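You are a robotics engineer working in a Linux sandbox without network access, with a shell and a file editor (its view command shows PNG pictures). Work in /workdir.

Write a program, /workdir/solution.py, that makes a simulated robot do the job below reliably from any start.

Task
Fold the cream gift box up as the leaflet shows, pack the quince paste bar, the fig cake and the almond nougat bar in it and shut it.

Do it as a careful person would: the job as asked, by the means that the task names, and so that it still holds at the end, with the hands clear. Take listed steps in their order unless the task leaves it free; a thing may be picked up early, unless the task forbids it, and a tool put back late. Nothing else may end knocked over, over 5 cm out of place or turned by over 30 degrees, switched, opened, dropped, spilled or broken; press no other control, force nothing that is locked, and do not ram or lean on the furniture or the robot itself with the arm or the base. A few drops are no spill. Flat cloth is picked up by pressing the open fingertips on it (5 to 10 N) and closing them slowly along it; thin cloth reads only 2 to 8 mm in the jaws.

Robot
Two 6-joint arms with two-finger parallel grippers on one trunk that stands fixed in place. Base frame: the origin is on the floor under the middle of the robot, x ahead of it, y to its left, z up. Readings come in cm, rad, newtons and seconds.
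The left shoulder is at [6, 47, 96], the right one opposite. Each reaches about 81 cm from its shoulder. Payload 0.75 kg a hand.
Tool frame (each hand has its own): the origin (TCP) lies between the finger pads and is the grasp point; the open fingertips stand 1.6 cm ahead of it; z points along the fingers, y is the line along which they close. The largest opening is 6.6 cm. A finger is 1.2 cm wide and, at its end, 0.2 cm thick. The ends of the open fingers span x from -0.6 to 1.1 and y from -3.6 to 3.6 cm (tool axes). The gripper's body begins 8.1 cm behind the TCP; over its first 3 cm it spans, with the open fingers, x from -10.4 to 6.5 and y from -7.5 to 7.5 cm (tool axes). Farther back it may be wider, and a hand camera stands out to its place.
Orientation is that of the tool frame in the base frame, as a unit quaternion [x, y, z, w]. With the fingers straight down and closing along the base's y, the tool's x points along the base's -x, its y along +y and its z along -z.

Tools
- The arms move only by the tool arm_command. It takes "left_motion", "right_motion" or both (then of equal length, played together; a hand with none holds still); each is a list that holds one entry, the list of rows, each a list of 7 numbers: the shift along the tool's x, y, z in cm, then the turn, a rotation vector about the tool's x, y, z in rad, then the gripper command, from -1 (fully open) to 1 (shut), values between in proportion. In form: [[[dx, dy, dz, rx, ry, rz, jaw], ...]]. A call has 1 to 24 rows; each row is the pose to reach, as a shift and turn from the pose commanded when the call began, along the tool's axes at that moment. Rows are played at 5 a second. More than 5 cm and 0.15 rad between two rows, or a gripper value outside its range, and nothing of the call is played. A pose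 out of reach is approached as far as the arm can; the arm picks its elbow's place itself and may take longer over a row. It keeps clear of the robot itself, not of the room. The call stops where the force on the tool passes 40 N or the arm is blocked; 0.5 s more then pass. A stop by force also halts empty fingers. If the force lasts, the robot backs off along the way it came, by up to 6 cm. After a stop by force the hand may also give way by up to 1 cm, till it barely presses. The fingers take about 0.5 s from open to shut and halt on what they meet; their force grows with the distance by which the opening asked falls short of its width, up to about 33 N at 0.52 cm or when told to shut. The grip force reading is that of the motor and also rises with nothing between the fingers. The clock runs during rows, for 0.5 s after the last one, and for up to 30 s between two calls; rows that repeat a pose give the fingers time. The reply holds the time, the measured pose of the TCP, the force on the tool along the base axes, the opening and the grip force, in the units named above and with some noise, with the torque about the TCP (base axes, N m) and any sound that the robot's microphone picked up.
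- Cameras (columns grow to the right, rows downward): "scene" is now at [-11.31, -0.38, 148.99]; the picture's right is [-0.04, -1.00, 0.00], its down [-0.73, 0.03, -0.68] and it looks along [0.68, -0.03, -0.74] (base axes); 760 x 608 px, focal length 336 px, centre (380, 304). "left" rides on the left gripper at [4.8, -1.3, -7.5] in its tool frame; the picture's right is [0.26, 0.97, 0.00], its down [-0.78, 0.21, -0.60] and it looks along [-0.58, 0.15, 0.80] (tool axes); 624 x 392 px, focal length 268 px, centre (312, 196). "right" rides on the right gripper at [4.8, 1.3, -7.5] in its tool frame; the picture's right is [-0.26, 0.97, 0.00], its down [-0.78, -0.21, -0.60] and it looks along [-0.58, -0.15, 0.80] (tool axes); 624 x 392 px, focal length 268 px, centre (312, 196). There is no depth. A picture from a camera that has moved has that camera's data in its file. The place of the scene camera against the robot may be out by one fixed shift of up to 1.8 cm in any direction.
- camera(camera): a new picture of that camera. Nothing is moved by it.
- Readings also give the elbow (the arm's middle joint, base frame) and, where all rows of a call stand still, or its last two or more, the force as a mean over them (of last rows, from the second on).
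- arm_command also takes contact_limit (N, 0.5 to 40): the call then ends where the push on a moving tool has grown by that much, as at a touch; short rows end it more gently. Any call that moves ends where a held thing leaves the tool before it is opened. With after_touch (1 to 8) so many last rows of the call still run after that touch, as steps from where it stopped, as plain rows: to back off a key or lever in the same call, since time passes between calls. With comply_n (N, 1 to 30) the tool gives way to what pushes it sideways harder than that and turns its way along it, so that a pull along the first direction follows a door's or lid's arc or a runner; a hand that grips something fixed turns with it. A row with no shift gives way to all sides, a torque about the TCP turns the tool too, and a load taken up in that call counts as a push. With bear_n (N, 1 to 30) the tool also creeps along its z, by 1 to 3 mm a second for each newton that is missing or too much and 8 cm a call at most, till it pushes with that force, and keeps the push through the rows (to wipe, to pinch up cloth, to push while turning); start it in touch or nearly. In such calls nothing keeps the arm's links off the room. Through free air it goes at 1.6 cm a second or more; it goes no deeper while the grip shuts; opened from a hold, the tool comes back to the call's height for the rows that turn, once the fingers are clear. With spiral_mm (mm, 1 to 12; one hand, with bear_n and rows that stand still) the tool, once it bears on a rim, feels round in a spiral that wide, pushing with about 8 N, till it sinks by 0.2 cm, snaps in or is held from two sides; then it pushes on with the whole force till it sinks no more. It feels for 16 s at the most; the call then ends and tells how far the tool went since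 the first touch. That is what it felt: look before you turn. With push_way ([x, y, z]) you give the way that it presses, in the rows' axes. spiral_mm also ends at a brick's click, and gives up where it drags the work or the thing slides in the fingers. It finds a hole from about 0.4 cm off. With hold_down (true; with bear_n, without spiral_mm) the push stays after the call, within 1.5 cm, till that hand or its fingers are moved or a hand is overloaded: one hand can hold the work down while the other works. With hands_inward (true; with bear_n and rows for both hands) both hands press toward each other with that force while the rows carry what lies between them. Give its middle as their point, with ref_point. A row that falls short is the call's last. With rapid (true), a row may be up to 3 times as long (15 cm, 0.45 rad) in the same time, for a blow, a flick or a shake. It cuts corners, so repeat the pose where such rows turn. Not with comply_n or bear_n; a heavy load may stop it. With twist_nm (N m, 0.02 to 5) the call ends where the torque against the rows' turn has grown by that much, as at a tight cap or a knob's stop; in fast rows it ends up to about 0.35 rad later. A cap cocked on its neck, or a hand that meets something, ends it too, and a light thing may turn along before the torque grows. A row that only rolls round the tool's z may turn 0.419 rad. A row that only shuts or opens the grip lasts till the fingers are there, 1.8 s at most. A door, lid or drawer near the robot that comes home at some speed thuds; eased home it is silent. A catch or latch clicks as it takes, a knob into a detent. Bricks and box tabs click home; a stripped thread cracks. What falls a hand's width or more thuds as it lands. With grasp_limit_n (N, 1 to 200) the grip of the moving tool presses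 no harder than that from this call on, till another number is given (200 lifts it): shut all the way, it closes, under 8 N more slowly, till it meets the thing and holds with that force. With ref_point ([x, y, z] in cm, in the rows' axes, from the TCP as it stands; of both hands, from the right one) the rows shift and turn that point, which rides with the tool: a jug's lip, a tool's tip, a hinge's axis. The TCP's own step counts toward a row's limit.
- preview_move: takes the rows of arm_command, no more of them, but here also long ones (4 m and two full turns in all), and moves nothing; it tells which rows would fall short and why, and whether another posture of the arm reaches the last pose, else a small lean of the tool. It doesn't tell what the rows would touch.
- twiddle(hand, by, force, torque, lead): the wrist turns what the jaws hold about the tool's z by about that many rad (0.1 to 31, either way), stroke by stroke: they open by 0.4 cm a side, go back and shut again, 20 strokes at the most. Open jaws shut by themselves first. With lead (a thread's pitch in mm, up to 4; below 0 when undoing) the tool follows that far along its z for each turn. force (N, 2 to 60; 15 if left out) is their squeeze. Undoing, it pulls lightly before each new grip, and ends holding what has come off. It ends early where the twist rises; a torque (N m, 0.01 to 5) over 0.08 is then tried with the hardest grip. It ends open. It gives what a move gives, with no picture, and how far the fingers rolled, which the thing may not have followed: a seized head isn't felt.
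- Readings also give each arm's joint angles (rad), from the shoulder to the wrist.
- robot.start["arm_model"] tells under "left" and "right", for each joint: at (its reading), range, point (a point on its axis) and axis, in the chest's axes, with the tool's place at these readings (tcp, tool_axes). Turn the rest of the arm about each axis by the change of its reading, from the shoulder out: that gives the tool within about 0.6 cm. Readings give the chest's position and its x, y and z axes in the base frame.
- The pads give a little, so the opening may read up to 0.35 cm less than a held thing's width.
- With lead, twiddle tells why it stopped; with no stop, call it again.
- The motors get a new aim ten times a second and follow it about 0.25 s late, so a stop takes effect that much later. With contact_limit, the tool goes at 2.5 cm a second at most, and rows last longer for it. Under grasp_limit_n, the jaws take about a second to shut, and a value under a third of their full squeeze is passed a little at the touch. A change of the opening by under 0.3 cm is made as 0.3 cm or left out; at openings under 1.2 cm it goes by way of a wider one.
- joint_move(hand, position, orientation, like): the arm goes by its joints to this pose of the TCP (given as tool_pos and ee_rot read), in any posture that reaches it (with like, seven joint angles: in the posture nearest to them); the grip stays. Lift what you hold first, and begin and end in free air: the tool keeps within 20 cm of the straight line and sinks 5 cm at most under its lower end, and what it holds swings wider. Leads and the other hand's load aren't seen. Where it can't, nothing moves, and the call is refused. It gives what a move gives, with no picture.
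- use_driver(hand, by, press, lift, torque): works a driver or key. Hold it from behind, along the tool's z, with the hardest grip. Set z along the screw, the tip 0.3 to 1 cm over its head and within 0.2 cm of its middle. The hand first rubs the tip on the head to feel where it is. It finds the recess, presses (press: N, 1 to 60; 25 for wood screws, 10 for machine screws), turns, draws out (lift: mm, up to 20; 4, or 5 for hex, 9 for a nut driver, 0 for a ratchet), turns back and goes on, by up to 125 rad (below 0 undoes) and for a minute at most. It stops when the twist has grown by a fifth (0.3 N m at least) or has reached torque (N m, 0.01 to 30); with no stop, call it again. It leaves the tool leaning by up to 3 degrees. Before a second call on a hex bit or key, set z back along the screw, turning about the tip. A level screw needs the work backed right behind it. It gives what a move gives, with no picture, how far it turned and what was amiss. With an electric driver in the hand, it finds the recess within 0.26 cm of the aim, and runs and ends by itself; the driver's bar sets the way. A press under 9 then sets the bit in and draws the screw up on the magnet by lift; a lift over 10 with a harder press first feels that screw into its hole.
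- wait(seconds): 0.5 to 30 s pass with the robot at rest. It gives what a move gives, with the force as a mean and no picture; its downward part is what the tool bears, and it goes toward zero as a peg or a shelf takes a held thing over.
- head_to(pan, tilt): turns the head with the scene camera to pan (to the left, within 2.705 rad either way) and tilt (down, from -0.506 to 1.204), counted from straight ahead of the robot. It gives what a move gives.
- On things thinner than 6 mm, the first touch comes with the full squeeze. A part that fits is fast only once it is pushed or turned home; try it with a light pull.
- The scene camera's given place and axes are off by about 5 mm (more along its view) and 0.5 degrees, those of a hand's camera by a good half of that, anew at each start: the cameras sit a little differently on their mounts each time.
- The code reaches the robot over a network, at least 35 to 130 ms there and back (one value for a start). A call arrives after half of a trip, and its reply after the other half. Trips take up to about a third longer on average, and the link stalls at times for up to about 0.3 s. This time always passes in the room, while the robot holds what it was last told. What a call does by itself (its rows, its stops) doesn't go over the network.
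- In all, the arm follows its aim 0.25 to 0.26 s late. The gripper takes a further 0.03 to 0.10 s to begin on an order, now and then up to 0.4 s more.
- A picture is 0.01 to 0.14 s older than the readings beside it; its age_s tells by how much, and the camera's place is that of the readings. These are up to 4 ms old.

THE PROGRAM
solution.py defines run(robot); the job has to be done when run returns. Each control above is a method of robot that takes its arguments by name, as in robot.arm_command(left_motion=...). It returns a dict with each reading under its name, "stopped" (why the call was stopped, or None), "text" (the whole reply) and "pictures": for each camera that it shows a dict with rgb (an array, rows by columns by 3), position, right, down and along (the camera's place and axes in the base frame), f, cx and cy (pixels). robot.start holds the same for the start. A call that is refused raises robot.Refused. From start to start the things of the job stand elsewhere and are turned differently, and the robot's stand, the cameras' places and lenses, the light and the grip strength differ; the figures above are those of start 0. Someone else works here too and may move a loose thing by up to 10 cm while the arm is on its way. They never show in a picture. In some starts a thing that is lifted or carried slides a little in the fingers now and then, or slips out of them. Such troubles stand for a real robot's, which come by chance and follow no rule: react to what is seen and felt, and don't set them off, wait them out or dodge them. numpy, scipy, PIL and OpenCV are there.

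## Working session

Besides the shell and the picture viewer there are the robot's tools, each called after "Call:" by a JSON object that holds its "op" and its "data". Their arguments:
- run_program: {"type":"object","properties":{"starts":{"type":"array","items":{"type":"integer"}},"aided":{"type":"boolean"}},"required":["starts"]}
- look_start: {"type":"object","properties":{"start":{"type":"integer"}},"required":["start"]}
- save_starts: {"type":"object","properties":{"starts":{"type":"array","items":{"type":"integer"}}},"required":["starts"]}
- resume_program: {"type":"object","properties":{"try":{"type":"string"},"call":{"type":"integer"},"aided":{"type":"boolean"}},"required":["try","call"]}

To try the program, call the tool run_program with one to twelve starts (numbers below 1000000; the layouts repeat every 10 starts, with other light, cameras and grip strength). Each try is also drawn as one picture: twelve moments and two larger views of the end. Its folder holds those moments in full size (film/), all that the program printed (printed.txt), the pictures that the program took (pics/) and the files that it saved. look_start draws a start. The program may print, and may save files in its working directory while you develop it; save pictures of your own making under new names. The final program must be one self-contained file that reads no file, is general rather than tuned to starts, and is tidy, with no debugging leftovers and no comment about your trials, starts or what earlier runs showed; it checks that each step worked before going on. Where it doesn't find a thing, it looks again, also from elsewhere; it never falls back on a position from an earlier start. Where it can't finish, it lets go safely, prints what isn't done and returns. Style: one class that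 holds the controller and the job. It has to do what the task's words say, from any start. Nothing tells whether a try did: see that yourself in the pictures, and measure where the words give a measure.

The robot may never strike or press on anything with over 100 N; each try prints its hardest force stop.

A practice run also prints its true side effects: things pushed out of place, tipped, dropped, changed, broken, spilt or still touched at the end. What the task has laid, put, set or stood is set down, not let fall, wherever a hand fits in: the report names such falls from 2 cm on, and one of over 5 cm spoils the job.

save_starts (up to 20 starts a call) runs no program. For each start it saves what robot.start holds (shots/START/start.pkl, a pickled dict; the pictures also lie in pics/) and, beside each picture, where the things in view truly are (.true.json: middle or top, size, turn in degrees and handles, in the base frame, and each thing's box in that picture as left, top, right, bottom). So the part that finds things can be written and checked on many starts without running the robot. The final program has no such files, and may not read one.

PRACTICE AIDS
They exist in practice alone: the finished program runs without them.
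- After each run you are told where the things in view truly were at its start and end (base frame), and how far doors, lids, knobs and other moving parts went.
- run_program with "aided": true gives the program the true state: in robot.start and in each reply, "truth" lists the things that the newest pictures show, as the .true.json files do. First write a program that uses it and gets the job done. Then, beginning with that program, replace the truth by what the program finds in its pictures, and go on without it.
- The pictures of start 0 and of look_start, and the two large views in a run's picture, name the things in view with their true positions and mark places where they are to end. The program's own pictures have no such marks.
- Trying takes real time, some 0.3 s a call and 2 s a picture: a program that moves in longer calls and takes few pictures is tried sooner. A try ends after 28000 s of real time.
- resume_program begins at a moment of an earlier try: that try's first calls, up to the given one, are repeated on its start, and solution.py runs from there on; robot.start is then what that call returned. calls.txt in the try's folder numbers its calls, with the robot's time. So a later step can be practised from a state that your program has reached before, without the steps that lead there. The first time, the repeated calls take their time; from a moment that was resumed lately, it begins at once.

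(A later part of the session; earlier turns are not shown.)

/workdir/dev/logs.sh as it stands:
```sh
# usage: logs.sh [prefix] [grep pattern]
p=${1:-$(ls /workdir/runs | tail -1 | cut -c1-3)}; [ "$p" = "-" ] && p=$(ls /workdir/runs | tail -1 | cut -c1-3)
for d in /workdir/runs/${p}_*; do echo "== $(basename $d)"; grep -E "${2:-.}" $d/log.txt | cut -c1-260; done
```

Call:
{"op": "run_program", "data": {"starts": [0,1,2,3,4,5,6,7,8,9], "aided": true}}

```text
start 0: the program ran to its end; ended at 517 s after 325 calls; force stops 0; side effects: none; picture: runs/068_start0/film.png
truly, at the start (base frame, cm): cream gift box middle [48.4, -1.8, 74.1], turned 120.0 degrees; quince paste bar middle [39.9, 30.3, 75.0], turned 85.0 degrees; cream gift box inside top [48.1, -2.0, 74.3], turned 120.0 degrees; fig cake middle [51.2, 41.6, 75.0], turned -37.0 degrees; almond nougat bar middle [66.9, -39.6, 75.0], turned 100.0 degrees; cream gift box right lid wing middle [28.3, -0.7, 74.1], turned to 0.0 degrees (shut 90.0, open 0.0); cream gift box lid middle [34.1, -10.2, 74.1], turned to -0.0 degrees (shut 90.0, open 0.0); cream gift box tuck flap middle [27.3, -14.2, 74.1], turned to -0.0 degrees (shut 90.0, open 0.0); cream gift box right inner wall middle [38.9, 14.5, 74.1], turned to 0.0 degrees (shut 90.0, open 0.0); cream gift box right wall top middle [40.3, 12.0, 74.1], turned to 0.0 degrees (shut 90.0, open 0.0); cream gift box right back ear middle [35.0, 4.8, 74.1], turned to 0.0 degrees (shut 90.0, open 0.0); cream gift box back wall middle [41.2, -6.1, 74.1], turned to -0.0 degrees (shut 90.0, open 0.0); cream gift box right outer wall middle [41.8, 9.4, 74.1], turned to 0.0 degrees (shut 90.0, open 0.0); cream gift box right front ear middle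 [49.2, 13.2, 74.1], turned to -0.0 degrees (shut 90.0, open 0.0); cream gift box left lid wing middle [39.6, -19.9, 74.1], turned to 0.0 degrees (shut 90.0, open 0.0); cream gift box left back ear middle [47.6, -16.8, 74.1], turned to 0.0 degrees (shut 90.0, open 0.0)
truly, at the end (base frame, cm): cream gift box middle [37.4, 0.6, 74.2], turned -89.0 degrees; quince paste bar middle [39.3, 46.0, 75.0], turned 49.0 degrees; cream gift box inside top [37.8, 0.6, 74.3], turned -89.0 degrees; fig cake middle [50.2, 46.3, 75.0], turned 50.0 degrees; almond nougat bar middle [55.3, -45.8, 75.0], turned 129.0 degrees; cream gift box right inner wall middle [37.6, -18.3, 74.2], turned to 0.2 degrees (shut 90.0, open 0.0); cream gift box left lid wing middle [45.8, 11.8, 84.8], turned to 16.1 degrees (shut 90.0, open 0.0); cream gift box right front ear middle [31.0, -12.0, 76.6], turned to 7.6 degrees (shut 90.0, open 0.0); cream gift box right lid wing middle [46.6, -10.4, 84.7], turned to 0.0 degrees (shut 90.0, open 0.0); cream gift box left inner wall middle [37.1, 19.5, 74.2], turned to 0.0 degrees (shut 90.0, open 0.0); cream gift box right wall top middle [37.6, -15.4, 74.2], turned to 0.7 degrees (shut 90.0, open 0.0); cream gift box left front ear middle [32.7, 10.6, 77.5], turned to 88.6 degrees (shut 90.0, open 0.0); cream gift box left wall top middle [37.2, 16.6, 74.2], turned to 0.2 degrees (shut 90.0, open 0.0); cream gift box right outer wall middle [37.5, -12.4, 74.2], turned to -0.0 degrees (shut 90.0, open 0.0); cream gift box left outer wall middle [37.2, 13.6, 74.2], turned to 0.0 degrees (shut 90.0, open 0.0); cream gift box left back ear middle [41.5, 10.9, 77.4], turned to 85.2 degrees (shut 90.0, open 0.0)
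truly, parts that move: cream gift box right lid wing turns from 90 (shut) to 0 (open) degrees: 0 at the start, 0 to 0 on the way, 0 at the end; cream gift box lid turns from 90 (shut) to 0 (open) degrees: -0 at the start, -1.8 to 17 on the way, 5.3 at the end; cream gift box tuck flap turns from 90 (shut) to 0 (open) degrees: -0 at the start, -0.1 to 0.1 on the way, 0 at the end; cream gift box right inner wall turns from 90 (shut) to 0 (open) degrees: 0 at the start, -2.8 to 0.3 on the way, 0.2 at the end; cream gift box right wall top turns from 90 (shut) to 0 (open) degrees: 0 at the start, -2.7 to 0.8 on the way, 0.7 at the end; cream gift box right back ear turns from 90 (shut) to 0 (open) degrees: 0 at the start, -16.2 to 0.8 on the way, -5.2 at the end; cream gift box back wall turns from 90 (shut) to 0 (open) degrees: -0 at the start, -0 to 82.5 on the way, 69.9 at the end; cream gift box right outer wall turns from 90 (shut) to 0 (open) degrees: 0 at the start, -0.6 to 1.1 on the way, -0 at the end

start 1: the program ran to its end; ended at 228 s after 183 calls; force stops 0; side effects: none; picture: runs/068_start1/film.png
truly, at the start (base frame, cm): cream gift box middle [47.6, -7.7, 74.1], turned 72.0 degrees; quince paste bar middle [32.7, 29.9, 75.0], turned -76.0 degrees; cream gift box inside top [47.2, -7.6, 74.3], turned 72.0 degrees; fig cake middle [44.8, 33.4, 75.0], turned -57.0 degrees; almond nougat bar middle [34.9, -42.9, 75.0], turned -22.0 degrees; cream gift box right lid wing middle [35.0, 8.0, 74.1], turned to 0.0 degrees (shut 90.0, open 0.0); cream gift box right back ear middle [43.5, 6.8, 74.1], turned to 0.0 degrees (shut 90.0, open 0.0); cream gift box left lid wing middle [28.2, -13.2, 74.1], turned to 0.0 degrees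 (shut 90.0, open 0.0); cream gift box left back ear middle [35.9, -17.1, 74.1], turned to 0.0 degrees (shut 90.0, open 0.0); cream gift box lid middle [31.7, -2.6, 74.1], turned to -0.0 degrees (shut 90.0, open 0.0); cream gift box right inner wall middle [53.3, 10.4, 74.1], turned to 0.0 degrees (shut 90.0, open 0.0); cream gift box back wall middle [39.6, -5.1, 74.1], turned to -0.0 degrees (shut 90.0, open 0.0); cream gift box right wall top middle [52.4, 7.6, 74.1], turned to 0.0 degrees (shut 90.0, open 0.0); cream gift box left outer wall middle [43.6, -20.1, 74.1], turned to -0.0 degrees (shut 90.0, open 0.0); cream gift box right outer wall middle [51.5, 4.7, 74.1], turned to -0.0 degrees (shut 90.0, open 0.0); cream gift box left wall top middle [42.7, -22.9, 74.1], turned to 0.0 degrees (shut 90.0, open 0.0)
truly, at the end (base frame, cm): cream gift box middle [41.8, -8.1, 74.2], turned -49.0 degrees; quince paste bar middle [33.8, 45.8, 75.0], turned -130.0 degrees; cream gift box inside top [42.1, -7.9, 74.3], turned -49.0 degrees; fig cake middle [45.0, 45.9, 75.0], turned -130.0 degrees; almond nougat bar middle [35.0, -46.3, 75.0], turned -50.0 degrees
truly, parts that move: cream gift box right lid wing turns from 90 (shut) to 0 (open) degrees: 0 at the start, 0 to 0.1 on the way, 0.1 at the end; cream gift box right back ear turns from 90 (shut) to 0 (open) degrees: 0 at the start, 0 to 0.1 on the way, 0.1 at the end; cream gift box left lid wing turns from 90 (shut) to 0 (open) degrees: 0 at the start, 0 to 0.1 on the way, 0.1 at the end; cream gift box left back ear turns from 90 (shut) to 0 (open) degrees: 0 at the start, 0 to 0.1 on the way, 0 at the end; cream gift box lid turns from 90 (shut) to 0 (open) degrees: -0 at the start, -0 to -0 on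 the way, 0 at the end; cream gift box right inner wall turns from 90 (shut) to 0 (open) degrees: 0 at the start, 0 to 0 on the way, 0 at the end; cream gift box back wall turns from 90 (shut) to 0 (open) degrees: -0 at the start, -0 to -0 on the way, 0 at the end; cream gift box right wall top turns from 90 (shut) to 0 (open) degrees: 0 at the start, 0 to 0 on the way, 0 at the end

start 2: the program ran to its end; ended at 775 s after 485 calls; force stops 0; side effects: none; picture: runs/068_start2/film.png
truly, at the start (base frame, cm): cream gift box middle [36.6, -7.9, 74.1], turned -44.0 degrees; quince paste bar middle [27.1, 31.3, 75.0], turned 73.0 degrees; cream gift box inside top [36.8, -7.6, 74.3], turned -44.0 degrees; fig cake middle [53.3, 30.1, 75.0], turned 14.0 degrees; almond nougat bar middle [26.2, -26.9, 75.0], turned -43.0 degrees; cream gift box front wall middle [30.7, -13.9, 74.1], turned to 0.0 degrees (shut 90.0, open 0.0); cream gift box left back ear middle [33.4, 6.8, 74.1], turned to 0.0 degrees (shut 90.0, open 0.0); cream gift box left lid wing middle [40.3, 11.9, 74.1], turned to 0.0 degrees (shut 90.0, open 0.0); cream gift box left inner wall middle [23.0, 5.3, 74.1], turned to 0.0 degrees (shut 90.0, open 0.0); cream gift box right front ear middle [39.8, -22.5, 74.1], turned to -0.0 degrees (shut 90.0, open 0.0); cream gift box left wall top middle [25.1, 3.3, 74.1], turned to 0.0 degrees (shut 90.0, open 0.0); cream gift box left outer wall middle [27.2, 1.2, 74.1], turned to -0.0 degrees (shut 90.0, open 0.0); cream gift box left front ear middle [21.8, -5.1, 74.1], turned to -0.0 degrees (shut 90.0, open 0.0); cream gift box right outer wall middle [45.9, -16.9, 74.1], turned to -0.0 degrees (shut 90.0, open 0.0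); cream gift box back wall middle [42.4, -1.8, 74.1], turned to -0.0 degrees (shut 90.0, open 0.0); cream gift box right wall top middle [48.0, -19.0, 74.1], turned to 0.0 degrees (shut 90.0, open 0.0)
truly, at the end (base frame, cm): cream gift box middle [36.6, -7.9, 74.1], turned -44.0 degrees; quince paste bar middle [21.4, 25.1, 75.0], turned 85.0 degrees; cream gift box inside top [36.8, -7.6, 74.3], turned -44.0 degrees; fig cake middle [53.3, 30.1, 75.0], turned 14.0 degrees; almond nougat bar middle [26.2, -26.9, 75.0], turned -43.0 degrees
truly, parts that move: cream gift box front wall turns from 90 (shut) to 0 (open) degrees: 0 at the start, 0 to 0 on the way, 0 at the end; cream gift box left back ear turns from 90 (shut) to 0 (open) degrees: 0 at the start, 0 to 0 on the way, 0 at the end; cream gift box left lid wing turns from 90 (shut) to 0 (open) degrees: 0 at the start, 0 to 0 on the way, 0 at the end; cream gift box left inner wall turns from 90 (shut) to 0 (open) degrees: 0 at the start, 0 to 0 on the way, 0 at the end; cream gift box right front ear turns from 90 (shut) to 0 (open) degrees: -0 at the start, -0 to -0 on the way, -0 at the end; cream gift box left wall top turns from 90 (shut) to 0 (open) degrees: 0 at the start, 0 to 0 on the way, 0 at the end; cream gift box left outer wall turns from 90 (shut) to 0 (open) degrees: -0 at the start, -0 to -0 on the way, -0 at the end; cream gift box left front ear turns from 90 (shut) to 0 (open) degrees: -0 at the start, -0 to -0 on the way, -0 at the end

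start 3: the program ran to its end; ended at 757 s after 499 calls; force stops 3, the hardest at 45 N; side effects: none; picture: runs/068_start3/film.png
truly, at the start (base frame, cm): cream gift box middle [30.9, 16.6, 74.1], turned -117.0 degrees; quince paste bar middle [55.2, 33.1, 75.0], turned -3.0 degrees; cream gift box inside top [31.3, 16.5, 74.3], turned -117.0 degrees; fig cake middle [33.7, 40.4, 75.0], turned 36.0 degrees; almond nougat bar middle [23.1, -28.1, 75.0], turned 67.0 degrees; cream gift box right back ear middle [32.6, 1.7, 74.1], turned to 0.0 degrees (shut 90.0, open 0.0); cream gift box right wall top middle [23.7, 2.4, 74.1], turned to 0.0 degrees (shut 90.0, open 0.0); cream gift box right outer wall middle [25.0, 5.0, 74.1], turned to -0.0 degrees (shut 90.0, open 0.0); cream gift box right inner wall middle [22.4, -0.2, 74.1], turned to 0.0 degrees (shut 90.0, open 0.0); cream gift box right lid wing middle [40.9, -0.9, 74.1], turned to 0.0 degrees (shut 90.0, open 0.0); cream gift box back wall middle [38.4, 12.8, 74.1], turned to -0.0 degrees (shut 90.0, open 0.0); cream gift box left inner wall middle [39.4, 33.5, 74.1], turned to 0.0 degrees (shut 90.0, open 0.0); cream gift box left wall top middle [38.1, 30.9, 74.1], turned to 0.0 degrees (shut 90.0, open 0.0); cream gift box lid middle [45.8, 9.1, 74.1], turned to -0.0 degrees (shut 90.0, open 0.0); cream gift box left outer wall middle [36.8, 28.2, 74.1], turned to -0.0 degrees (shut 90.0, open 0.0); cream gift box left front ear middle [29.2, 31.5, 74.1], turned to -0.0 degrees (shut 90.0, open 0.0)
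truly, at the end (base frame, cm): cream gift box middle [37.8, -2.5, 74.1], turned -95.0 degrees; quince paste bar middle [55.4, 46.0, 75.0], turned 50.0 degrees; cream gift box inside top [38.2, -2.5, 74.3], turned -95.0 degrees; fig cake middle [33.6, 46.1, 75.0], turned 50.0 degrees; almond nougat bar middle [33.4, -46.1, 75.0], turned -51.0 degrees; cream gift box left lid wing middle [42.8, 8.3, 84.9], turned to 3.6 degrees (shut 90.0, open 0.0); cream gift box right lid wing middle [41.0, -13.9, 84.9], turned to -1.4 degrees (shut 90.0, open 0.0); cream gift box left wall top middle [38.7, 7.5, 79.5], turned to 81.3 degrees (shut 90.0, open 0.0); cream gift box right inner wall middle [36.1, -21.3, 74.2], turned to 0.0 degrees (shut 90.0, open 0.0); cream gift box left outer wall middle [38.7, 7.9, 76.8], turned to 89.5 degrees (shut 90.0, open 0.0); cream gift box left front ear middle [35.4, 7.8, 76.7], turned to 89.5 degrees (shut 90.0, open 0.0); cream gift box right wall top middle [36.3, -18.4, 74.2], turned to 0.0 degrees (shut 90.0, open 0.0); cream gift box left inner wall middle [38.6, 7.1, 77.0], turned to 97.8 degrees (shut 90.0, open 0.0); cream gift box right front ear middle [33.3, -13.0, 76.7], turned to 68.0 degrees (shut 90.0, open 0.0); cream gift box left back ear middle [42.0, 7.2, 76.7], turned to 89.5 degrees (shut 90.0, open 0.0); cream gift box right outer wall middle [36.6, -15.4, 74.2], turned to 0.0 degrees (shut 90.0, open 0.0)
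truly, parts that move: cream gift box right back ear turns from 90 (shut) to 0 (open) degrees: 0 at the start, -13.7 to 155.4 on the way, 75.9 at the end; cream gift box right wall top turns from 90 (shut) to 0 (open) degrees: 0 at the start, -0.7 to 0.8 on the way, 0 at the end; cream gift box right outer wall turns from 90 (shut) to 0 (open) degrees: -0 at the start, -0 to 4.5 on the way, 0 at the end; cream gift box right inner wall turns from 90 (shut) to 0 (open) degrees: 0 at the start, -0.2 to 0.4 on the way, 0 at the end; cream gift box right lid wing turns from 90 (shut) to 0 (open) degrees: 0 at the start, -1.5 to 0.1 on the way, -1.4 at the end; cream gift box back wall turns from 90 (shut) to 0 (open) degrees: -0 at the start, -0 to 91.2 on the way, 88.5 at the end; cream gift box left inner wall turns from 90 (shut) to 0 (open) degrees: 0 at the start, 0 to 117.3 on the way, 97.8 at the end; cream gift box left wall top turns from 90 (shut) to 0 (open) degrees: 0 at the start, -0.8 to 98.1 on the way, 81.3 at the end

start 4: the program ran to its end; ended at 802 s after 494 calls; force stops 0; side effects: none; picture: runs/068_start4/film.png
truly, at the start (base frame, cm): cream gift box middle [41.7, 4.0, 74.1], turned 58.0 degrees; quince paste bar middle [36.4, 33.7, 75.0], turned -92.0 degrees; cream gift box inside top [41.4, 4.2, 74.3], turned 58.0 degrees; fig cake middle [47.3, 35.9, 75.0], turned 32.0 degrees; almond nougat bar middle [36.7, -27.5, 75.0], turned 77.0 degrees; cream gift box left outer wall middle [34.8, -7.0, 74.1], turned to -0.0 degrees (shut 90.0, open 0.0); cream gift box left wall top middle [33.2, -9.5, 74.1], turned to 0.0 degrees (shut 90.0, open 0.0); cream gift box left inner wall middle [31.6, -12.0, 74.1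], turned to 0.0 degrees (shut 90.0, open 0.0); cream gift box left back ear middle [28.1, -2.1, 74.1], turned to 0.0 degrees (shut 90.0, open 0.0); cream gift box left front ear middle [42.0, -11.0, 74.1], turned to -0.0 degrees (shut 90.0, open 0.0); cream gift box back wall middle [34.6, 8.5, 74.1], turned to -0.0 degrees (shut 90.0, open 0.0); cream gift box front wall middle [48.8, -0.5, 74.1], turned to 0.0 degrees (shut 90.0, open 0.0); cream gift box left lid wing middle [21.6, 3.6, 74.1], turned to 0.0 degrees (shut 90.0, open 0.0); cream gift box right lid wing middle [33.5, 22.4, 74.1], turned to 0.0 degrees (shut 90.0, open 0.0); cream gift box right back ear middle [41.4, 19.0, 74.1], turned to 0.0 degrees (shut 90.0, open 0.0); cream gift box lid middle [27.7, 12.9, 74.1], turned to -0.0 degrees (shut 90.0, open 0.0)
truly, at the end (base frame, cm): cream gift box middle [37.3, -0.7, 74.1], turned -92.0 degrees; quince paste bar middle [36.4, 45.9, 75.0], turned -130.0 degrees; cream gift box inside top [37.7, -0.7, 74.3], turned -92.0 degrees; fig cake middle [48.4, 46.0, 75.0], turned 50.0 degrees; almond nougat bar middle [35.7, -45.8, 75.0], turned 131.0 degrees; cream gift box right lid wing middle [42.6, -12.0, 85.2], turned to 0.0 degrees (shut 90.0, open 0.0); cream gift box left lid wing middle [42.8, 10.3, 85.2], turned to 12.6 degrees (shut 90.0, open 0.0); cream gift box right inner wall middle [36.8, -19.2, 75.7], turned to 16.1 degrees (shut 90.0, open 0.0); cream gift box left wall top middle [37.6, 9.3, 79.5], turned to 80.4 degrees (shut 90.0, open 0.0); cream gift box right wall top middle [36.9, -16.7, 74.3], turned to 12.6 degrees (shut 90.0, open 0.0); cream gift box right front ear middle [33.6, -11.4, 76.8], turned to 72.0 degrees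 (shut 90.0, open 0.0); cream gift box left outer wall middle [37.6, 9.7, 76.8], turned to 89.5 degrees (shut 90.0, open 0.0); cream gift box left front ear middle [34.2, 9.4, 76.8], turned to 89.5 degrees (shut 90.0, open 0.0); cream gift box left inner wall middle [37.6, 9.0, 77.0], turned to 98.7 degrees (shut 90.0, open 0.0); cream gift box right back ear middle [40.4, -11.4, 76.7], turned to 74.7 degrees (shut 90.0, open 0.0); cream gift box right outer wall middle [37.0, -13.7, 74.2], turned to 0.8 degrees (shut 90.0, open 0.0)
truly, parts that move: cream gift box left outer wall turns from 90 (shut) to 0 (open) degrees: -0 at the start, -0 to 90.6 on the way, 89.5 at the end; cream gift box left wall top turns from 90 (shut) to 0 (open) degrees: 0 at the start, -0.9 to 98.9 on the way, 80.4 at the end; cream gift box left inner wall turns from 90 (shut) to 0 (open) degrees: 0 at the start, -0.1 to 110.7 on the way, 98.7 at the end; cream gift box left back ear turns from 90 (shut) to 0 (open) degrees: 0 at the start, -5.1 to 149.5 on the way, 89.5 at the end; cream gift box left front ear turns from 90 (shut) to 0 (open) degrees: -0 at the start, -3.2 to 149.4 on the way, 89.5 at the end; cream gift box back wall turns from 90 (shut) to 0 (open) degrees: -0 at the start, -0 to 91.4 on the way, 88.4 at the end; cream gift box front wall turns from 90 (shut) to 0 (open) degrees: 0 at the start, 0 to 137.9 on the way, 87.5 at the end; cream gift box left lid wing turns from 90 (shut) to 0 (open) degrees: 0 at the start, 0 to 34.2 on the way, 12.6 at the end

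start 5: the program ran to its end; ended at 227 s after 177 calls; force stops 0; side effects: none; picture: runs/068_start5/film.png
truly, at the start (base frame, cm): cream gift box middle [48.5, 5.8, 74.1], turned 57.0 degrees; quince paste bar middle [44.3, 40.0, 75.0], turned -64.0 degrees; cream gift box inside top [48.2, 6.0, 74.3], turned 57.0 degrees; fig cake middle [32.2, 31.6, 75.0], turned 17.0 degrees; almond nougat bar middle [43.9, -26.6, 75.0], turned 55.0 degrees; cream gift box left back ear middle [34.8, -0.2, 74.1], turned to 0.0 degrees (shut 90.0, open 0.0); cream gift box left lid wing middle [28.4, 5.6, 74.1], turned to 0.0 degrees (shut 90.0, open 0.0); cream gift box right lid wing middle [40.5, 24.3, 74.1], turned to 0.0 degrees (shut 90.0, open 0.0); cream gift box left inner wall middle [38.2, -10.0, 74.1], turned to 0.0 degrees (shut 90.0, open 0.0); cream gift box left wall top middle [39.8, -7.6, 74.1], turned to 0.0 degrees (shut 90.0, open 0.0); cream gift box left outer wall middle [41.5, -5.1, 74.1], turned to -0.0 degrees (shut 90.0, open 0.0); cream gift box right back ear middle [48.4, 20.8, 74.1], turned to 0.0 degrees (shut 90.0, open 0.0); cream gift box back wall middle [41.5, 10.4, 74.1], turned to -0.0 degrees (shut 90.0, open 0.0); cream gift box lid middle [34.6, 14.9, 74.1], turned to -0.0 degrees (shut 90.0, open 0.0); cream gift box right inner wall middle [58.8, 21.7, 74.1], turned to 0.0 degrees (shut 90.0, open 0.0); cream gift box right wall top middle [57.3, 19.2, 74.1], turned to 0.0 degrees (shut 90.0, open 0.0)
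truly, at the end (base frame, cm): cream gift box middle [42.0, -9.9, 74.2], turned -39.0 degrees; quince paste bar middle [43.9, 45.4, 75.0], turned -129.0 degrees; cream gift box inside top [42.2, -9.6, 74.3], turned -39.0 degrees; fig cake middle [56.4, 45.4, 75.0], turned 50.0 degrees; almond nougat bar middle [43.7, -45.8, 75.0], turned 129.0 degrees
truly, parts that move: cream gift box left back ear turns from 90 (shut) to 0 (open) degrees: 0 at the start, 0 to 0 on the way, 0 at the end; cream gift box left lid wing turns from 90 (shut) to 0 (open) degrees: 0 at the start, 0 to 0 on the way, 0 at the end; cream gift box right lid wing turns from 90 (shut) to 0 (open) degrees: 0 at the start, 0 to 0 on the way, 0 at the end; cream gift box left inner wall turns from 90 (shut) to 0 (open) degrees: 0 at the start, 0 to 0 on the way, 0 at the end; cream gift box left wall top turns from 90 (shut) to 0 (open) degrees: 0 at the start, 0 to 0.1 on the way, 0.1 at the end; cream gift box left outer wall turns from 90 (shut) to 0 (open) degrees: -0 at the start, -0.1 to -0 on the way, 0 at the end; cream gift box right back ear turns from 90 (shut) to 0 (open) degrees: 0 at the start, 0 to 0 on the way, 0 at the end; cream gift box back wall turns from 90 (shut) to 0 (open) degrees: -0 at the start, -0 to -0 on the way, 0 at the end

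start 6: the program ran to its end; ended at 220 s after 170 calls; force stops 0; side effects: none; picture: runs/068_start6/film.png
truly, at the start (base frame, cm): cream gift box middle [31.7, 9.9, 74.1], turned -87.0 degrees; quince paste bar middle [37.3, 34.9, 75.0], turned -173.0 degrees; cream gift box inside top [32.1, 9.9, 74.3], turned -87.0 degrees; fig cake middle [52.8, 33.3, 75.0], turned 13.0 degrees; almond nougat bar middle [44.0, -31.8, 75.0], turned -18.0 degrees; cream gift box right wall top middle [32.4, -6.1, 74.1], turned to 0.0 degrees (shut 90.0, open 0.0); cream gift box right front ear middle [24.0, -3.0, 74.1], turned to -0.0 degrees (shut 90.0, open 0.0); cream gift box right outer wall middle [32.3, -3.1, 74.1], turned to -0.0 degrees (shut 90.0, open 0.0); cream gift box right inner wall middle [32.6, -9.0, 74.1], turned to 0.0 degrees (shut 90.0, open 0.0); cream gift box right back ear middle [40.5, -2.2, 74.1], turned to 0.0 degrees (shut 90.0, open 0.0); cream gift box front wall middle [23.3, 9.5, 74.1], turned to 0.0 degrees (shut 90.0, open 0.0); cream gift box left lid wing middle [47.9, 21.8, 74.1], turned to 0.0 degrees (shut 90.0, open 0.0); cream gift box left back ear middle [39.3, 22.8, 74.1], turned to 0.0 degrees (shut 90.0, open 0.0); cream gift box back wall middle [40.1, 10.3, 74.1], turned to -0.0 degrees (shut 90.0, open 0.0); cream gift box right lid wing middle [49.0, -0.4, 74.1], turned to 0.0 degrees (shut 90.0, open 0.0); cream gift box left inner wall middle [30.8, 28.8, 74.1], turned to 0.0 degrees (shut 90.0, open 0.0)
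truly, at the end (base frame, cm): cream gift box middle [34.9, 2.2, 74.2], turned -91.0 degrees; quince paste bar middle [37.0, 46.0, 75.0], turned -131.0 degrees; cream gift box inside top [35.3, 2.2, 74.3], turned -91.0 degrees; fig cake middle [51.7, 45.6, 75.0], turned 49.0 degrees; almond nougat bar middle [43.9, -46.0, 75.0], turned -50.0 degrees; cream gift box left inner wall middle [35.3, 21.1, 74.2], turned to 0.1 degrees (shut 90.0, open 0.0); cream gift box right inner wall middle [34.5, -16.7, 74.2], turned to -0.0 degrees (shut 90.0, open 0.0); cream gift box left wall top middle [35.2, 18.2, 74.2], turned to -0.1 degrees (shut 90.0, open 0.0); cream gift box right wall top middle [34.6, -13.8, 74.2], turned to -0.0 degrees (shut 90.0, open 0.0); cream gift box right outer wall middle [34.6, -10.8, 74.2], turned to 0.0 degrees (shut 90.0, open 0.0); cream gift box left outer wall middle [35.2, 15.2, 74.2], turned to 0.1 degrees (shut 90.0, open 0.0); cream gift box right front ear middle [26.4, -10.1, 74.7], turned to 11.6 degrees (shut 90.0, open 0.0); cream gift box left front ear middle [26.9, 14.9, 74.2], turned to 0.0 degrees (shut 90.0, open 0.0); cream gift box left back ear middle [43.4, 14.5, 74.2], turned to 0.0 degrees (shut 90.0, open 0.0); cream gift box right back ear middle [42.9, -10.5, 74.2], turned to 0.0 degrees (shut 90.0, open 0.0); cream gift box front wall middle [26.5, 2.4, 74.2], turned to 1.4 degrees (shut 90.0, open 0.0)
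truly, parts that move: cream gift box right wall top turns from 90 (shut) to 0 (open) degrees: 0 at the start, 0 to 0 on the way, -0 at the end; cream gift box right front ear turns from 90 (shut) to 0 (open) degrees: -0 at the start, -0 to 29.2 on the way, 11.6 at the end; cream gift box right outer wall turns from 90 (shut) to 0 (open) degrees: -0 at the start, -0 to -0 on the way, 0 at the end; cream gift box right inner wall turns from 90 (shut) to 0 (open) degrees: 0 at the start, 0 to 0 on the way, -0 at the end; cream gift box right back ear turns from 90 (shut) to 0 (open) degrees: 0 at the start, 0 to 0 on the way, 0 at the end; cream gift box front wall turns from 90 (shut) to 0 (open) degrees: 0 at the start, 0 to 1.4 on the way, 1.4 at the end; cream gift box left lid wing turns from 90 (shut) to 0 (open) degrees: 0 at the start, 0 to 0 on the way, 0 at the end; cream gift box left back ear turns from 90 (shut) to 0 (open) degrees: 0 at the start, 0 to 0 on the way, 0 at the end

start 7: the program ran to its end; ended at 849 s after 511 calls; force stops 3, the hardest at 42 N; side effects: none; picture: runs/068_start7/film.png
truly, at the start (base frame, cm): cream gift box middle [37.3, -10.1, 74.1], turned -60.0 degrees; quince paste bar middle [36.7, 33.9, 75.0], turned -105.0 degrees; cream gift box inside top [37.6, -9.9, 74.3], turned -60.0 degrees; fig cake middle [46.9, 31.6, 75.0], turned 27.0 degrees; almond nougat bar middle [30.0, -37.5, 75.0], turned -171.0 degrees; cream gift box left inner wall middle [27.8, 6.3, 74.1], turned to 0.0 degrees (shut 90.0, open 0.0); cream gift box left wall top middle [29.3, 3.8, 74.1], turned to 0.0 degrees (shut 90.0, open 0.0); cream gift box left back ear middle [38.2, 4.9, 74.1], turned to 0.0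 degrees (shut 90.0, open 0.0); cream gift box front wall middle [30.1, -14.3, 74.1], turned to 0.0 degrees (shut 90.0, open 0.0); cream gift box left outer wall middle [30.8, 1.2, 74.1], turned to -0.0 degrees (shut 90.0, open 0.0); cream gift box right front ear middle [36.4, -25.0, 74.1], turned to -0.0 degrees (shut 90.0, open 0.0); cream gift box left lid wing middle [46.2, 8.0, 74.1], turned to 0.0 degrees (shut 90.0, open 0.0); cream gift box right outer wall middle [43.8, -21.3, 74.1], turned to -0.0 degrees (shut 90.0, open 0.0); cream gift box left front ear middle [23.9, -3.4, 74.1], turned to -0.0 degrees (shut 90.0, open 0.0); cream gift box right wall top middle [45.3, -23.9, 74.1], turned to 0.0 degrees (shut 90.0, open 0.0); cream gift box back wall middle [44.6, -5.8, 74.1], turned to -0.0 degrees (shut 90.0, open 0.0)
truly, at the end (base frame, cm): cream gift box middle [37.1, 0.1, 74.1], turned -88.0 degrees; quince paste bar middle [36.0, 46.6, 75.0], turned -130.0 degrees; cream gift box inside top [37.5, 0.1, 74.3], turned -88.0 degrees; fig cake middle [47.0, 47.0, 75.0], turned 51.0 degrees; almond nougat bar middle [35.5, -45.9, 75.0], turned 130.0 degrees; cream gift box left lid wing middle [42.3, 11.4, 85.2], turned to 15.3 degrees (shut 90.0, open 0.0); cream gift box right lid wing middle [43.7, -10.8, 85.2], turned to 0.0 degrees (shut 90.0, open 0.0); cream gift box right inner wall middle [37.9, -18.4, 75.7], turned to -0.7 degrees (shut 90.0, open 0.0); cream gift box left wall top middle [36.7, 10.1, 79.5], turned to 80.2 degrees (shut 90.0, open 0.0); cream gift box right front ear middle [34.1, -10.7, 76.8], turned to 74.3 degrees (shut 90.0, open 0.0); cream gift box right wall top middle [37.8, -15.8, 74.3], turned to 29.4 degrees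 (shut 90.0, open 0.0); cream gift box left outer wall middle [36.7, 10.4, 76.8], turned to 89.5 degrees (shut 90.0, open 0.0); cream gift box left front ear middle [33.3, 10.0, 76.8], turned to 89.5 degrees (shut 90.0, open 0.0); cream gift box right back ear middle [41.1, -10.7, 76.8], turned to 67.8 degrees (shut 90.0, open 0.0); cream gift box left inner wall middle [36.7, 9.7, 77.0], turned to 98.9 degrees (shut 90.0, open 0.0); cream gift box right outer wall middle [37.6, -12.9, 74.2], turned to 0.1 degrees (shut 90.0, open 0.0)
truly, parts that move: cream gift box left inner wall turns from 90 (shut) to 0 (open) degrees: 0 at the start, 0 to 111.2 on the way, 98.9 at the end; cream gift box left wall top turns from 90 (shut) to 0 (open) degrees: 0 at the start, -1.2 to 99.4 on the way, 80.2 at the end; cream gift box left back ear turns from 90 (shut) to 0 (open) degrees: 0 at the start, -5.5 to 153.8 on the way, 89.5 at the end; cream gift box front wall turns from 90 (shut) to 0 (open) degrees: 0 at the start, 0 to 137.7 on the way, 87.5 at the end; cream gift box left outer wall turns from 90 (shut) to 0 (open) degrees: -0 at the start, -0 to 90.5 on the way, 89.5 at the end; cream gift box right front ear turns from 90 (shut) to 0 (open) degrees: -0 at the start, -2.6 to 152.4 on the way, 74.3 at the end; cream gift box left lid wing turns from 90 (shut) to 0 (open) degrees: 0 at the start, 0 to 38.5 on the way, 15.3 at the end; cream gift box right outer wall turns from 90 (shut) to 0 (open) degrees: -0 at the start, -0.1 to 11.5 on the way, 0.1 at the end

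start 8: the program ran to its end; ended at 782 s after 470 calls; force stops 2, the hardest at 40 N; side effects: none; picture: runs/068_start8/film.png
truly, at the start (base frame, cm): cream gift box middle [35.8, -1.9, 74.1], turned -126.0 degrees; quince paste bar middle [28.2, 29.0, 75.0], turned -36.0 degrees; cream gift box inside top [36.2, -2.1, 74.3], turned -126.0 degrees; fig cake middle [62.7, 31.8, 75.0], turned -33.0 degrees; almond nougat bar middle [37.6, -28.0, 75.0], turned 18.0 degrees; cream gift box right back ear middle [35.2, -16.9, 74.1], turned to 0.0 degrees (shut 90.0, open 0.0); cream gift box right lid wing middle [43.0, -20.7, 74.1], turned to 0.0 degrees (shut 90.0, open 0.0); cream gift box back wall middle [42.7, -6.8, 74.1], turned to -0.0 degrees (shut 90.0, open 0.0); cream gift box right outer wall middle [28.3, -12.4, 74.1], turned to -0.0 degrees (shut 90.0, open 0.0); cream gift box lid middle [49.4, -11.6, 74.1], turned to -0.0 degrees (shut 90.0, open 0.0); cream gift box right wall top middle [26.5, -14.9, 74.1], turned to 0.0 degrees (shut 90.0, open 0.0); cream gift box right inner wall middle [24.8, -17.2, 74.1], turned to 0.0 degrees (shut 90.0, open 0.0); cream gift box left inner wall middle [46.9, 13.5, 74.1], turned to 0.0 degrees (shut 90.0, open 0.0); cream gift box left wall top middle [45.2, 11.1, 74.1], turned to 0.0 degrees (shut 90.0, open 0.0); cream gift box tuck flap middle [55.7, -16.2, 74.1], turned to -0.0 degrees (shut 90.0, open 0.0); cream gift box left front ear middle [36.4, 13.1, 74.1], turned to -0.0 degrees (shut 90.0, open 0.0)
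truly, at the end (base frame, cm): cream gift box middle [37.0, -0.4, 74.1], turned -89.0 degrees; quince paste bar middle [34.2, 45.9, 75.0], turned 50.0 degrees; cream gift box inside top [37.4, -0.4, 74.3], turned -89.0 degrees; fig cake middle [55.4, 45.2, 75.0], turned -130.0 degrees; almond nougat bar middle [37.5, -46.2, 75.0], turned -50.0 degrees; cream gift box left lid wing middle [42.2, 10.7, 85.2], turned to 16.0 degrees (shut 90.0, open 0.0); cream gift box right lid wing middle [43.0, -11.5, 85.2], turned to 0.0 degrees (shut 90.0, open 0.0); cream gift box right inner wall middle [37.2, -18.8, 76.4], turned to 8.5 degrees (shut 90.0, open 0.0); cream gift box left wall top middle [36.9, 9.6, 79.5], turned to 80.4 degrees (shut 90.0, open 0.0); cream gift box right wall top middle [37.2, -16.3, 74.8], turned to 21.9 degrees (shut 90.0, open 0.0); cream gift box right front ear middle [33.7, -11.0, 76.8], turned to 77.8 degrees (shut 90.0, open 0.0); cream gift box left front ear middle [33.6, 9.6, 76.8], turned to 89.5 degrees (shut 90.0, open 0.0); cream gift box left outer wall middle [36.9, 9.9, 76.8], turned to 89.5 degrees (shut 90.0, open 0.0); cream gift box left inner wall middle [36.9, 9.2, 77.0], turned to 98.7 degrees (shut 90.0, open 0.0); cream gift box right outer wall middle [37.1, -13.4, 74.4], turned to 4.8 degrees (shut 90.0, open 0.0); cream gift box right back ear middle [40.5, -10.9, 76.8], turned to 77.8 degrees (shut 90.0, open 0.0)
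truly, parts that move: cream gift box right back ear turns from 90 (shut) to 0 (open) degrees: 0 at the start, -15 to 157.3 on the way, 77.8 at the end; cream gift box right lid wing turns from 90 (shut) to 0 (open) degrees: 0 at the start, 0 to 0 on the way, 0 at the end; cream gift box back wall turns from 90 (shut) to 0 (open) degrees: -0 at the start, -0 to 91.4 on the way, 87.6 at the end; cream gift box right outer wall turns from 90 (shut) to 0 (open) degrees: -0 at the start, -0 to 14 on the way, 4.8 at the end; cream gift box lid turns from 90 (shut) to 0 (open) degrees: -0 at the start, -0 to 17.4 on the way, 3.4 at the end; cream gift box right wall top turns from 90 (shut) to 0 (open) degrees: 0 at the start, 0 to 35.8 on the way, 21.9 at the end; cream gift box right inner wall turns from 90 (shut) to 0 (open) degrees: 0 at the start, -0.1 to 25.8 on the way, 8.5 at the end; cream gift box left inner wall turns from 90 (shut) to 0 (open) degrees: 0 at the start, -0.1 to 110.4 on the way, 98.7 at the end

start 9: the program ran to its end; ended at 1176 s after 718 calls; force stops 1, the hardest at 40 N; side effects: none; picture: runs/068_start9/film.png
truly, at the start (base frame, cm): cream gift box middle [32.5, 8.6, 74.1], turned -163.0 degrees; quince paste bar middle [30.5, 33.7, 75.0], turned -8.0 degrees; cream gift box inside top [32.6, 8.3, 74.3], turned -163.0 degrees; fig cake middle [51.5, 35.0, 75.0], turned -149.0 degrees; almond nougat bar middle [42.2, -29.0, 75.0], turned 20.0 degrees; cream gift box right lid wing middle [26.9, -10.7, 74.1], turned to 0.0 degrees (shut 90.0, open 0.0); cream gift box right back ear middle [23.0, -3.0, 74.1], turned to 0.0 degrees (shut 90.0, open 0.0); cream gift box lid middle [37.5, -7.2, 74.1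], turned to -0.0 degrees (shut 90.0, open 0.0); cream gift box back wall middle [35.0, 0.6, 74.1], turned to -0.0 degrees (shut 90.0, open 0.0); cream gift box right outer wall middle [20.1, 4.7, 74.1], turned to -0.0 degrees (shut 90.0, open 0.0); cream gift box tuck flap middle [39.9, -14.8, 74.1], turned to -0.0 degrees (shut 90.0, open 0.0); cream gift box left lid wing middle [48.1, -4.0, 74.1], turned to 0.0 degrees (shut 90.0, open 0.0); cream gift box left back ear middle [46.9, 4.5, 74.1], turned to 0.0 degrees (shut 90.0, open 0.0); cream gift box front wall middle [30.0, 16.6, 74.1], turned to 0.0 degrees (shut 90.0, open 0.0); cream gift box left outer wall middle [44.9, 12.5, 74.1], turned to -0.0 degrees (shut 90.0, open 0.0); cream gift box left front ear middle [41.9, 20.3, 74.1], turned to -0.0 degrees (shut 90.0, open 0.0)
truly, at the end (base frame, cm): cream gift box middle [38.1, 0.2, 74.1], turned -89.0 degrees; quince paste bar middle [38.0, 5.5, 75.3], turned -1.0 degrees; cream gift box inside top [38.5, 0.2, 74.3], turned -89.0 degrees; fig cake middle [38.3, 0.8, 75.3], turned -178.0 degrees; almond nougat bar middle [38.5, -5.0, 75.3], turned 1.0 degrees; cream gift box right lid wing middle [38.1, -8.6, 81.4], turned to 103.3 degrees (shut 90.0, open 0.0); cream gift box left lid wing middle [37.9, 8.9, 81.4], turned to 103.3 degrees (shut 90.0, open 0.0); cream gift box right wall top middle [38.2, -9.9, 79.5], turned to 81.5 degrees (shut 90.0, open 0.0); cream gift box left wall top middle [38.0, 10.2, 79.5], turned to 81.1 degrees (shut 90.0, open 0.0); cream gift box right outer wall middle [38.2, -10.2, 76.8], turned to 89.5 degrees (shut 90.0, open 0.0); cream gift box left outer wall middle [38.0, 10.5, 76.8], turned to 89.5 degrees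 (shut 90.0, open 0.0); cream gift box right inner wall middle [38.2, -9.5, 76.9], turned to 97.7 degrees (shut 90.0, open 0.0); cream gift box left inner wall middle [38.0, 9.8, 77.0], turned to 98.1 degrees (shut 90.0, open 0.0); cream gift box tuck flap middle [32.7, 0.1, 87.2], turned to 12.6 degrees (shut 90.0, open 0.0); cream gift box lid middle [39.3, 0.2, 82.8], turned to 51.3 degrees (shut 90.0, open 0.0); cream gift box front wall middle [32.3, 0.1, 76.8], turned to 89.5 degrees (shut 90.0, open 0.0)
truly, parts that move: cream gift box right lid wing turns from 90 (shut) to 0 (open) degrees: 0 at the start, 0 to 172 on the way, 103.3 at the end; cream gift box right back ear turns from 90 (shut) to 0 (open) degrees: 0 at the start, -14 to 156.8 on the way, 89.5 at the end; cream gift box lid turns from 90 (shut) to 0 (open) degrees: -0 at the start, -0 to 87.6 on the way, 51.3 at the end; cream gift box back wall turns from 90 (shut) to 0 (open) degrees: -0 at the start, -0 to 91.5 on the way, 91.4 at the end; cream gift box right outer wall turns from 90 (shut) to 0 (open) degrees: -0 at the start, -0.1 to 90.5 on the way, 89.5 at the end; cream gift box tuck flap turns from 90 (shut) to 0 (open) degrees: -0 at the start, -1.5 to 38.3 on the way, 12.6 at the end; cream gift box left lid wing turns from 90 (shut) to 0 (open) degrees: 0 at the start, 0 to 172 on the way, 103.3 at the end; cream gift box left back ear turns from 90 (shut) to 0 (open) degrees: 0 at the start, -3.7 to 154.4 on the way, 89.5 at the end
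```

```bash
cd /workdir && sh dev/logs.sh 068 'PRINT|FAILED|Error|Failure|MOVED|END|TEXT.*(reach|stop)' | cut -c1-210 | awk '/^==/{n=0} n++<13'
```

```text
== 068_start0
   #50 TEXT ['stopped in row 4 (right hand): the held thing left the tool; the commanded pose is now the measured one']
#325 517s FAILED lambda: self.fold_ears(hand),
    raise Failure(f"{goal} did not work")
<run_path>.Failure: folding the left ears did not work
== 068_start1
#95 153s PRINT laying out the work: the flat box could not be brought into place
#124 173s PRINT laying out the work: the flat box could not be brought into place
#153 196s PRINT laying out the work: the flat box could not be brought into place
#182 219s PRINT laying out the work: the flat box could not be brought into place
#183 228s FAILED Traceback (most recent call last):
    b.do_job(); b.note('END','lid','tuck','left wing','right wing')
    raise Failure(f"{goal} did not work")
<run_path>.Failure: laying out the work did not work
== 068_start2
   #22 TEXT ['stopped in row 4 (left hand): the held thing left the tool; the commanded pose is now the measured one']
   #34 TEXT ['stopped in row 3 (left hand): the held thing left the tool; the commanded pose is now the measured one']
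   #46 TEXT ['stopped in row 4 (left hand): the held thing left the tool; the commanded pose is now the measured one']
   #58 TEXT ['stopped in row 3 (left hand): the held thing left the tool; the commanded pose is now the measured one']
   #70 TEXT ['stopped in row 4 (left hand): the held thing left the tool; the commanded pose is now the measured one']
   #91 TEXT ['stopped in row 4 (left hand): the held thing left the tool; the commanded pose is now the measured one']
   #103 TEXT ['stopped in row 4 (left hand): the held thing left the tool; the commanded pose is now the measured one']
   #115 TEXT ['stopped in row 4 (left hand): the held thing left the tool; the commanded pose is now the measured one']
#120 192s PRINT laying out the work: the packets could not be laid out of the way
   #143 TEXT ['stopped in row 4 (left hand): the held thing left the tool; the commanded pose is now the measured one']
   #155 TEXT ['stopped in row 3 (left hand): the held thing left the tool; the commanded pose is now the measured one']
   #167 TEXT ['stopped in row 4 (left hand): the held thing left the tool; the commanded pose is now the measured one']
== 068_start3
   #102 TEXT ['stopped in row 9 (right hand): the force on the tool passed its limit at 45 N (the readings are from after the stop); the commanded pose is now the measured one']
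#102 154s PRINT raising the front wall: the right hand was stopped
#135 207s PRINT raising the front wall: a joint of the right arm is at its limit: [ 0.54  2.95  0.82 -1.52]
   #425 TEXT ['stopped in row 4 (left hand): the force on the tool passed its limit at 40 N (the readings are from after the stop); the commanded pose is now the measured one']
   #426 TEXT ['stopped in row 12 (left hand): the force on the tool passed its limit at 40 N (the readings are from after the stop); the commanded pose is now the measured one']
#471 706s TRUE MOVED bare 0.15 [37.0, -1.8, 74.1] -93.0 0 {'left top': 81, 'left inner': 98, 'left front ear': 90, 'left outer': 90, 'left wing': 4, 'lid': 18, 'left back ear': 90, 'front': 89, 'back': 88}
#471 706s PRINT raising the right side: the box has moved
#484 733s TRUE MOVED bare 0.14 [37.4, -3.6, 74.1] -96.0 0 {'left top': 81, 'left inner': 98, 'left wing': 4, 'left front ear': 90, 'left outer': 90, 'lid': 18, 'left back ear': 90, 'front': 89, 'back': 88}
#484 733s PRINT raising the right side: the box has moved
#494 751s TRUE MOVED bare 0.17 [37.8, -2.5, 74.1] -95.0 0 {'right front ear': 68, 'front': 89, 'lid': 19, 'right back ear': 76, 'left wing': 4, 'back': 88, 'left top': 81}
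#494 751s PRINT raising the right side: the box has moved
#499 757s FAILED ution.py", line 1456, in fold_up
== 068_start4
#494 802s FAILED ution.py", line 1456, in fold_up
    raise Failure(f"{goal} did not work")
<run_path>.Failure: raising the right side did not work
== 068_start5
#89 148s PRINT laying out the work: the flat box could not be brought into place
#118 169s PRINT laying out the work: the flat box could not be brought into place
#147 193s PRINT laying out the work: the flat box could not be brought into place
#176 218s PRINT laying out the work: the flat box could not be brought into place
#177 227s FAILED Traceback (most recent call last):
    b.do_job(); b.note('END','lid','tuck','left wing','right wing')
    raise Failure(f"{goal} did not work")
<run_path>.Failure: laying out the work did not work
== 068_start6
   #103 TEXT ["right hand out of reach, approached as far as the arm can: row 15 (row 15: the arm would meet the robot's body; short by 0.8 cm and 0.017 rad)"]
#103 155s PRINT raising the front wall: the right hand was stopped
   #104 TEXT ["right hand out of reach, approached as far as the arm can: row 10 (row 10: the arm would meet the robot's body; short by 1.3 cm and 0.0 rad)"]
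#123 170s PRINT raising the front wall: the flat box could not be brought into place
#143 188s PRINT raising the front wall: the flat box could not be brought into place
#163 206s PRINT raising the front wall: the flat box could not be brought into place
#170 220s FAILED  self.fold_up()
    raise Failure(f"{goal} did not work")
<run_path>.Failure: raising the front wall did not work
== 068_start7
   #255 TEXT ['stopped in row 11 (left hand): the force on the tool passed its limit at 42 N (the readings are from after the stop); the commanded pose is now the measured one']
#255 401s PRINT raising the left side: the left hand was stopped
   #284 TEXT ['stopped in row 11 (left hand): the force on the tool passed its limit at 40 N (the readings are from after the stop); the commanded pose is now the measured one']
#284 458s PRINT raising the left side: the left hand was stopped
   #398 TEXT ['stopped in row 11 (right hand): the force on the tool passed its limit at 40 N (the readings are from after the stop); the commanded pose is now the measured one']
#398 648s PRINT raising the right side: the right hand was stopped
#511 849s FAILED ution.py", line 1456, in fold_up
    raise Failure(f"{goal} did not work")
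<run_path>.Failure: raising the right side did not work
== 068_start8
   #251 TEXT ['stopped in row 11 (left hand): the force on the tool passed its limit at 40 N (the readings are from after the stop); the commanded pose is now the measured one']
#251 401s PRINT raising the left side: the left hand was stopped
   #357 TEXT ['stopped in row 14 (left hand): the force on the tool passed its limit at 40 N (the readings are from after the stop); the commanded pose is now the measured one']
#357 578s PRINT raising the right side: the right hand was stopped
#470 782s FAILED ution.py", line 1456, in fold_up
    raise Failure(f"{goal} did not work")
<run_path>.Failure: raising the right side did not work
== 068_start9
   #64 TEXT ['stopped in row 3 (right hand): the force on the tool passed its limit at 40 N (the readings are from after the stop); the commanded pose is now the measured one']
#110 167s PRINT raising the front wall: a joint of the right arm is at its limit: [ 0.58  2.96  0.99 -1.56]
   #111 TEXT ["left hand out of reach, approached as far as the arm can: row 1 (row 1: the arm can't take that pose from this posture; short by 0.0 cm and 0.052 rad)"]
#123 190s PRINT raising the front wall: a joint of the left arm is at its limit: [ 1.17  0.26  0.75 -0.49]
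#680 1104s PRINT shutting: the left hand has missed the card
#695 1132s PRINT shutting: the left hand has missed the card
#710 1161s PRINT shutting: the left hand has missed the card
#718 1176s FAILED  b.do_job(); b.note('END','lid','tuck','left wing','right wing')
    raise Failure(f"{goal} did not work")
<run_path>.Failure: shutting did not work
```

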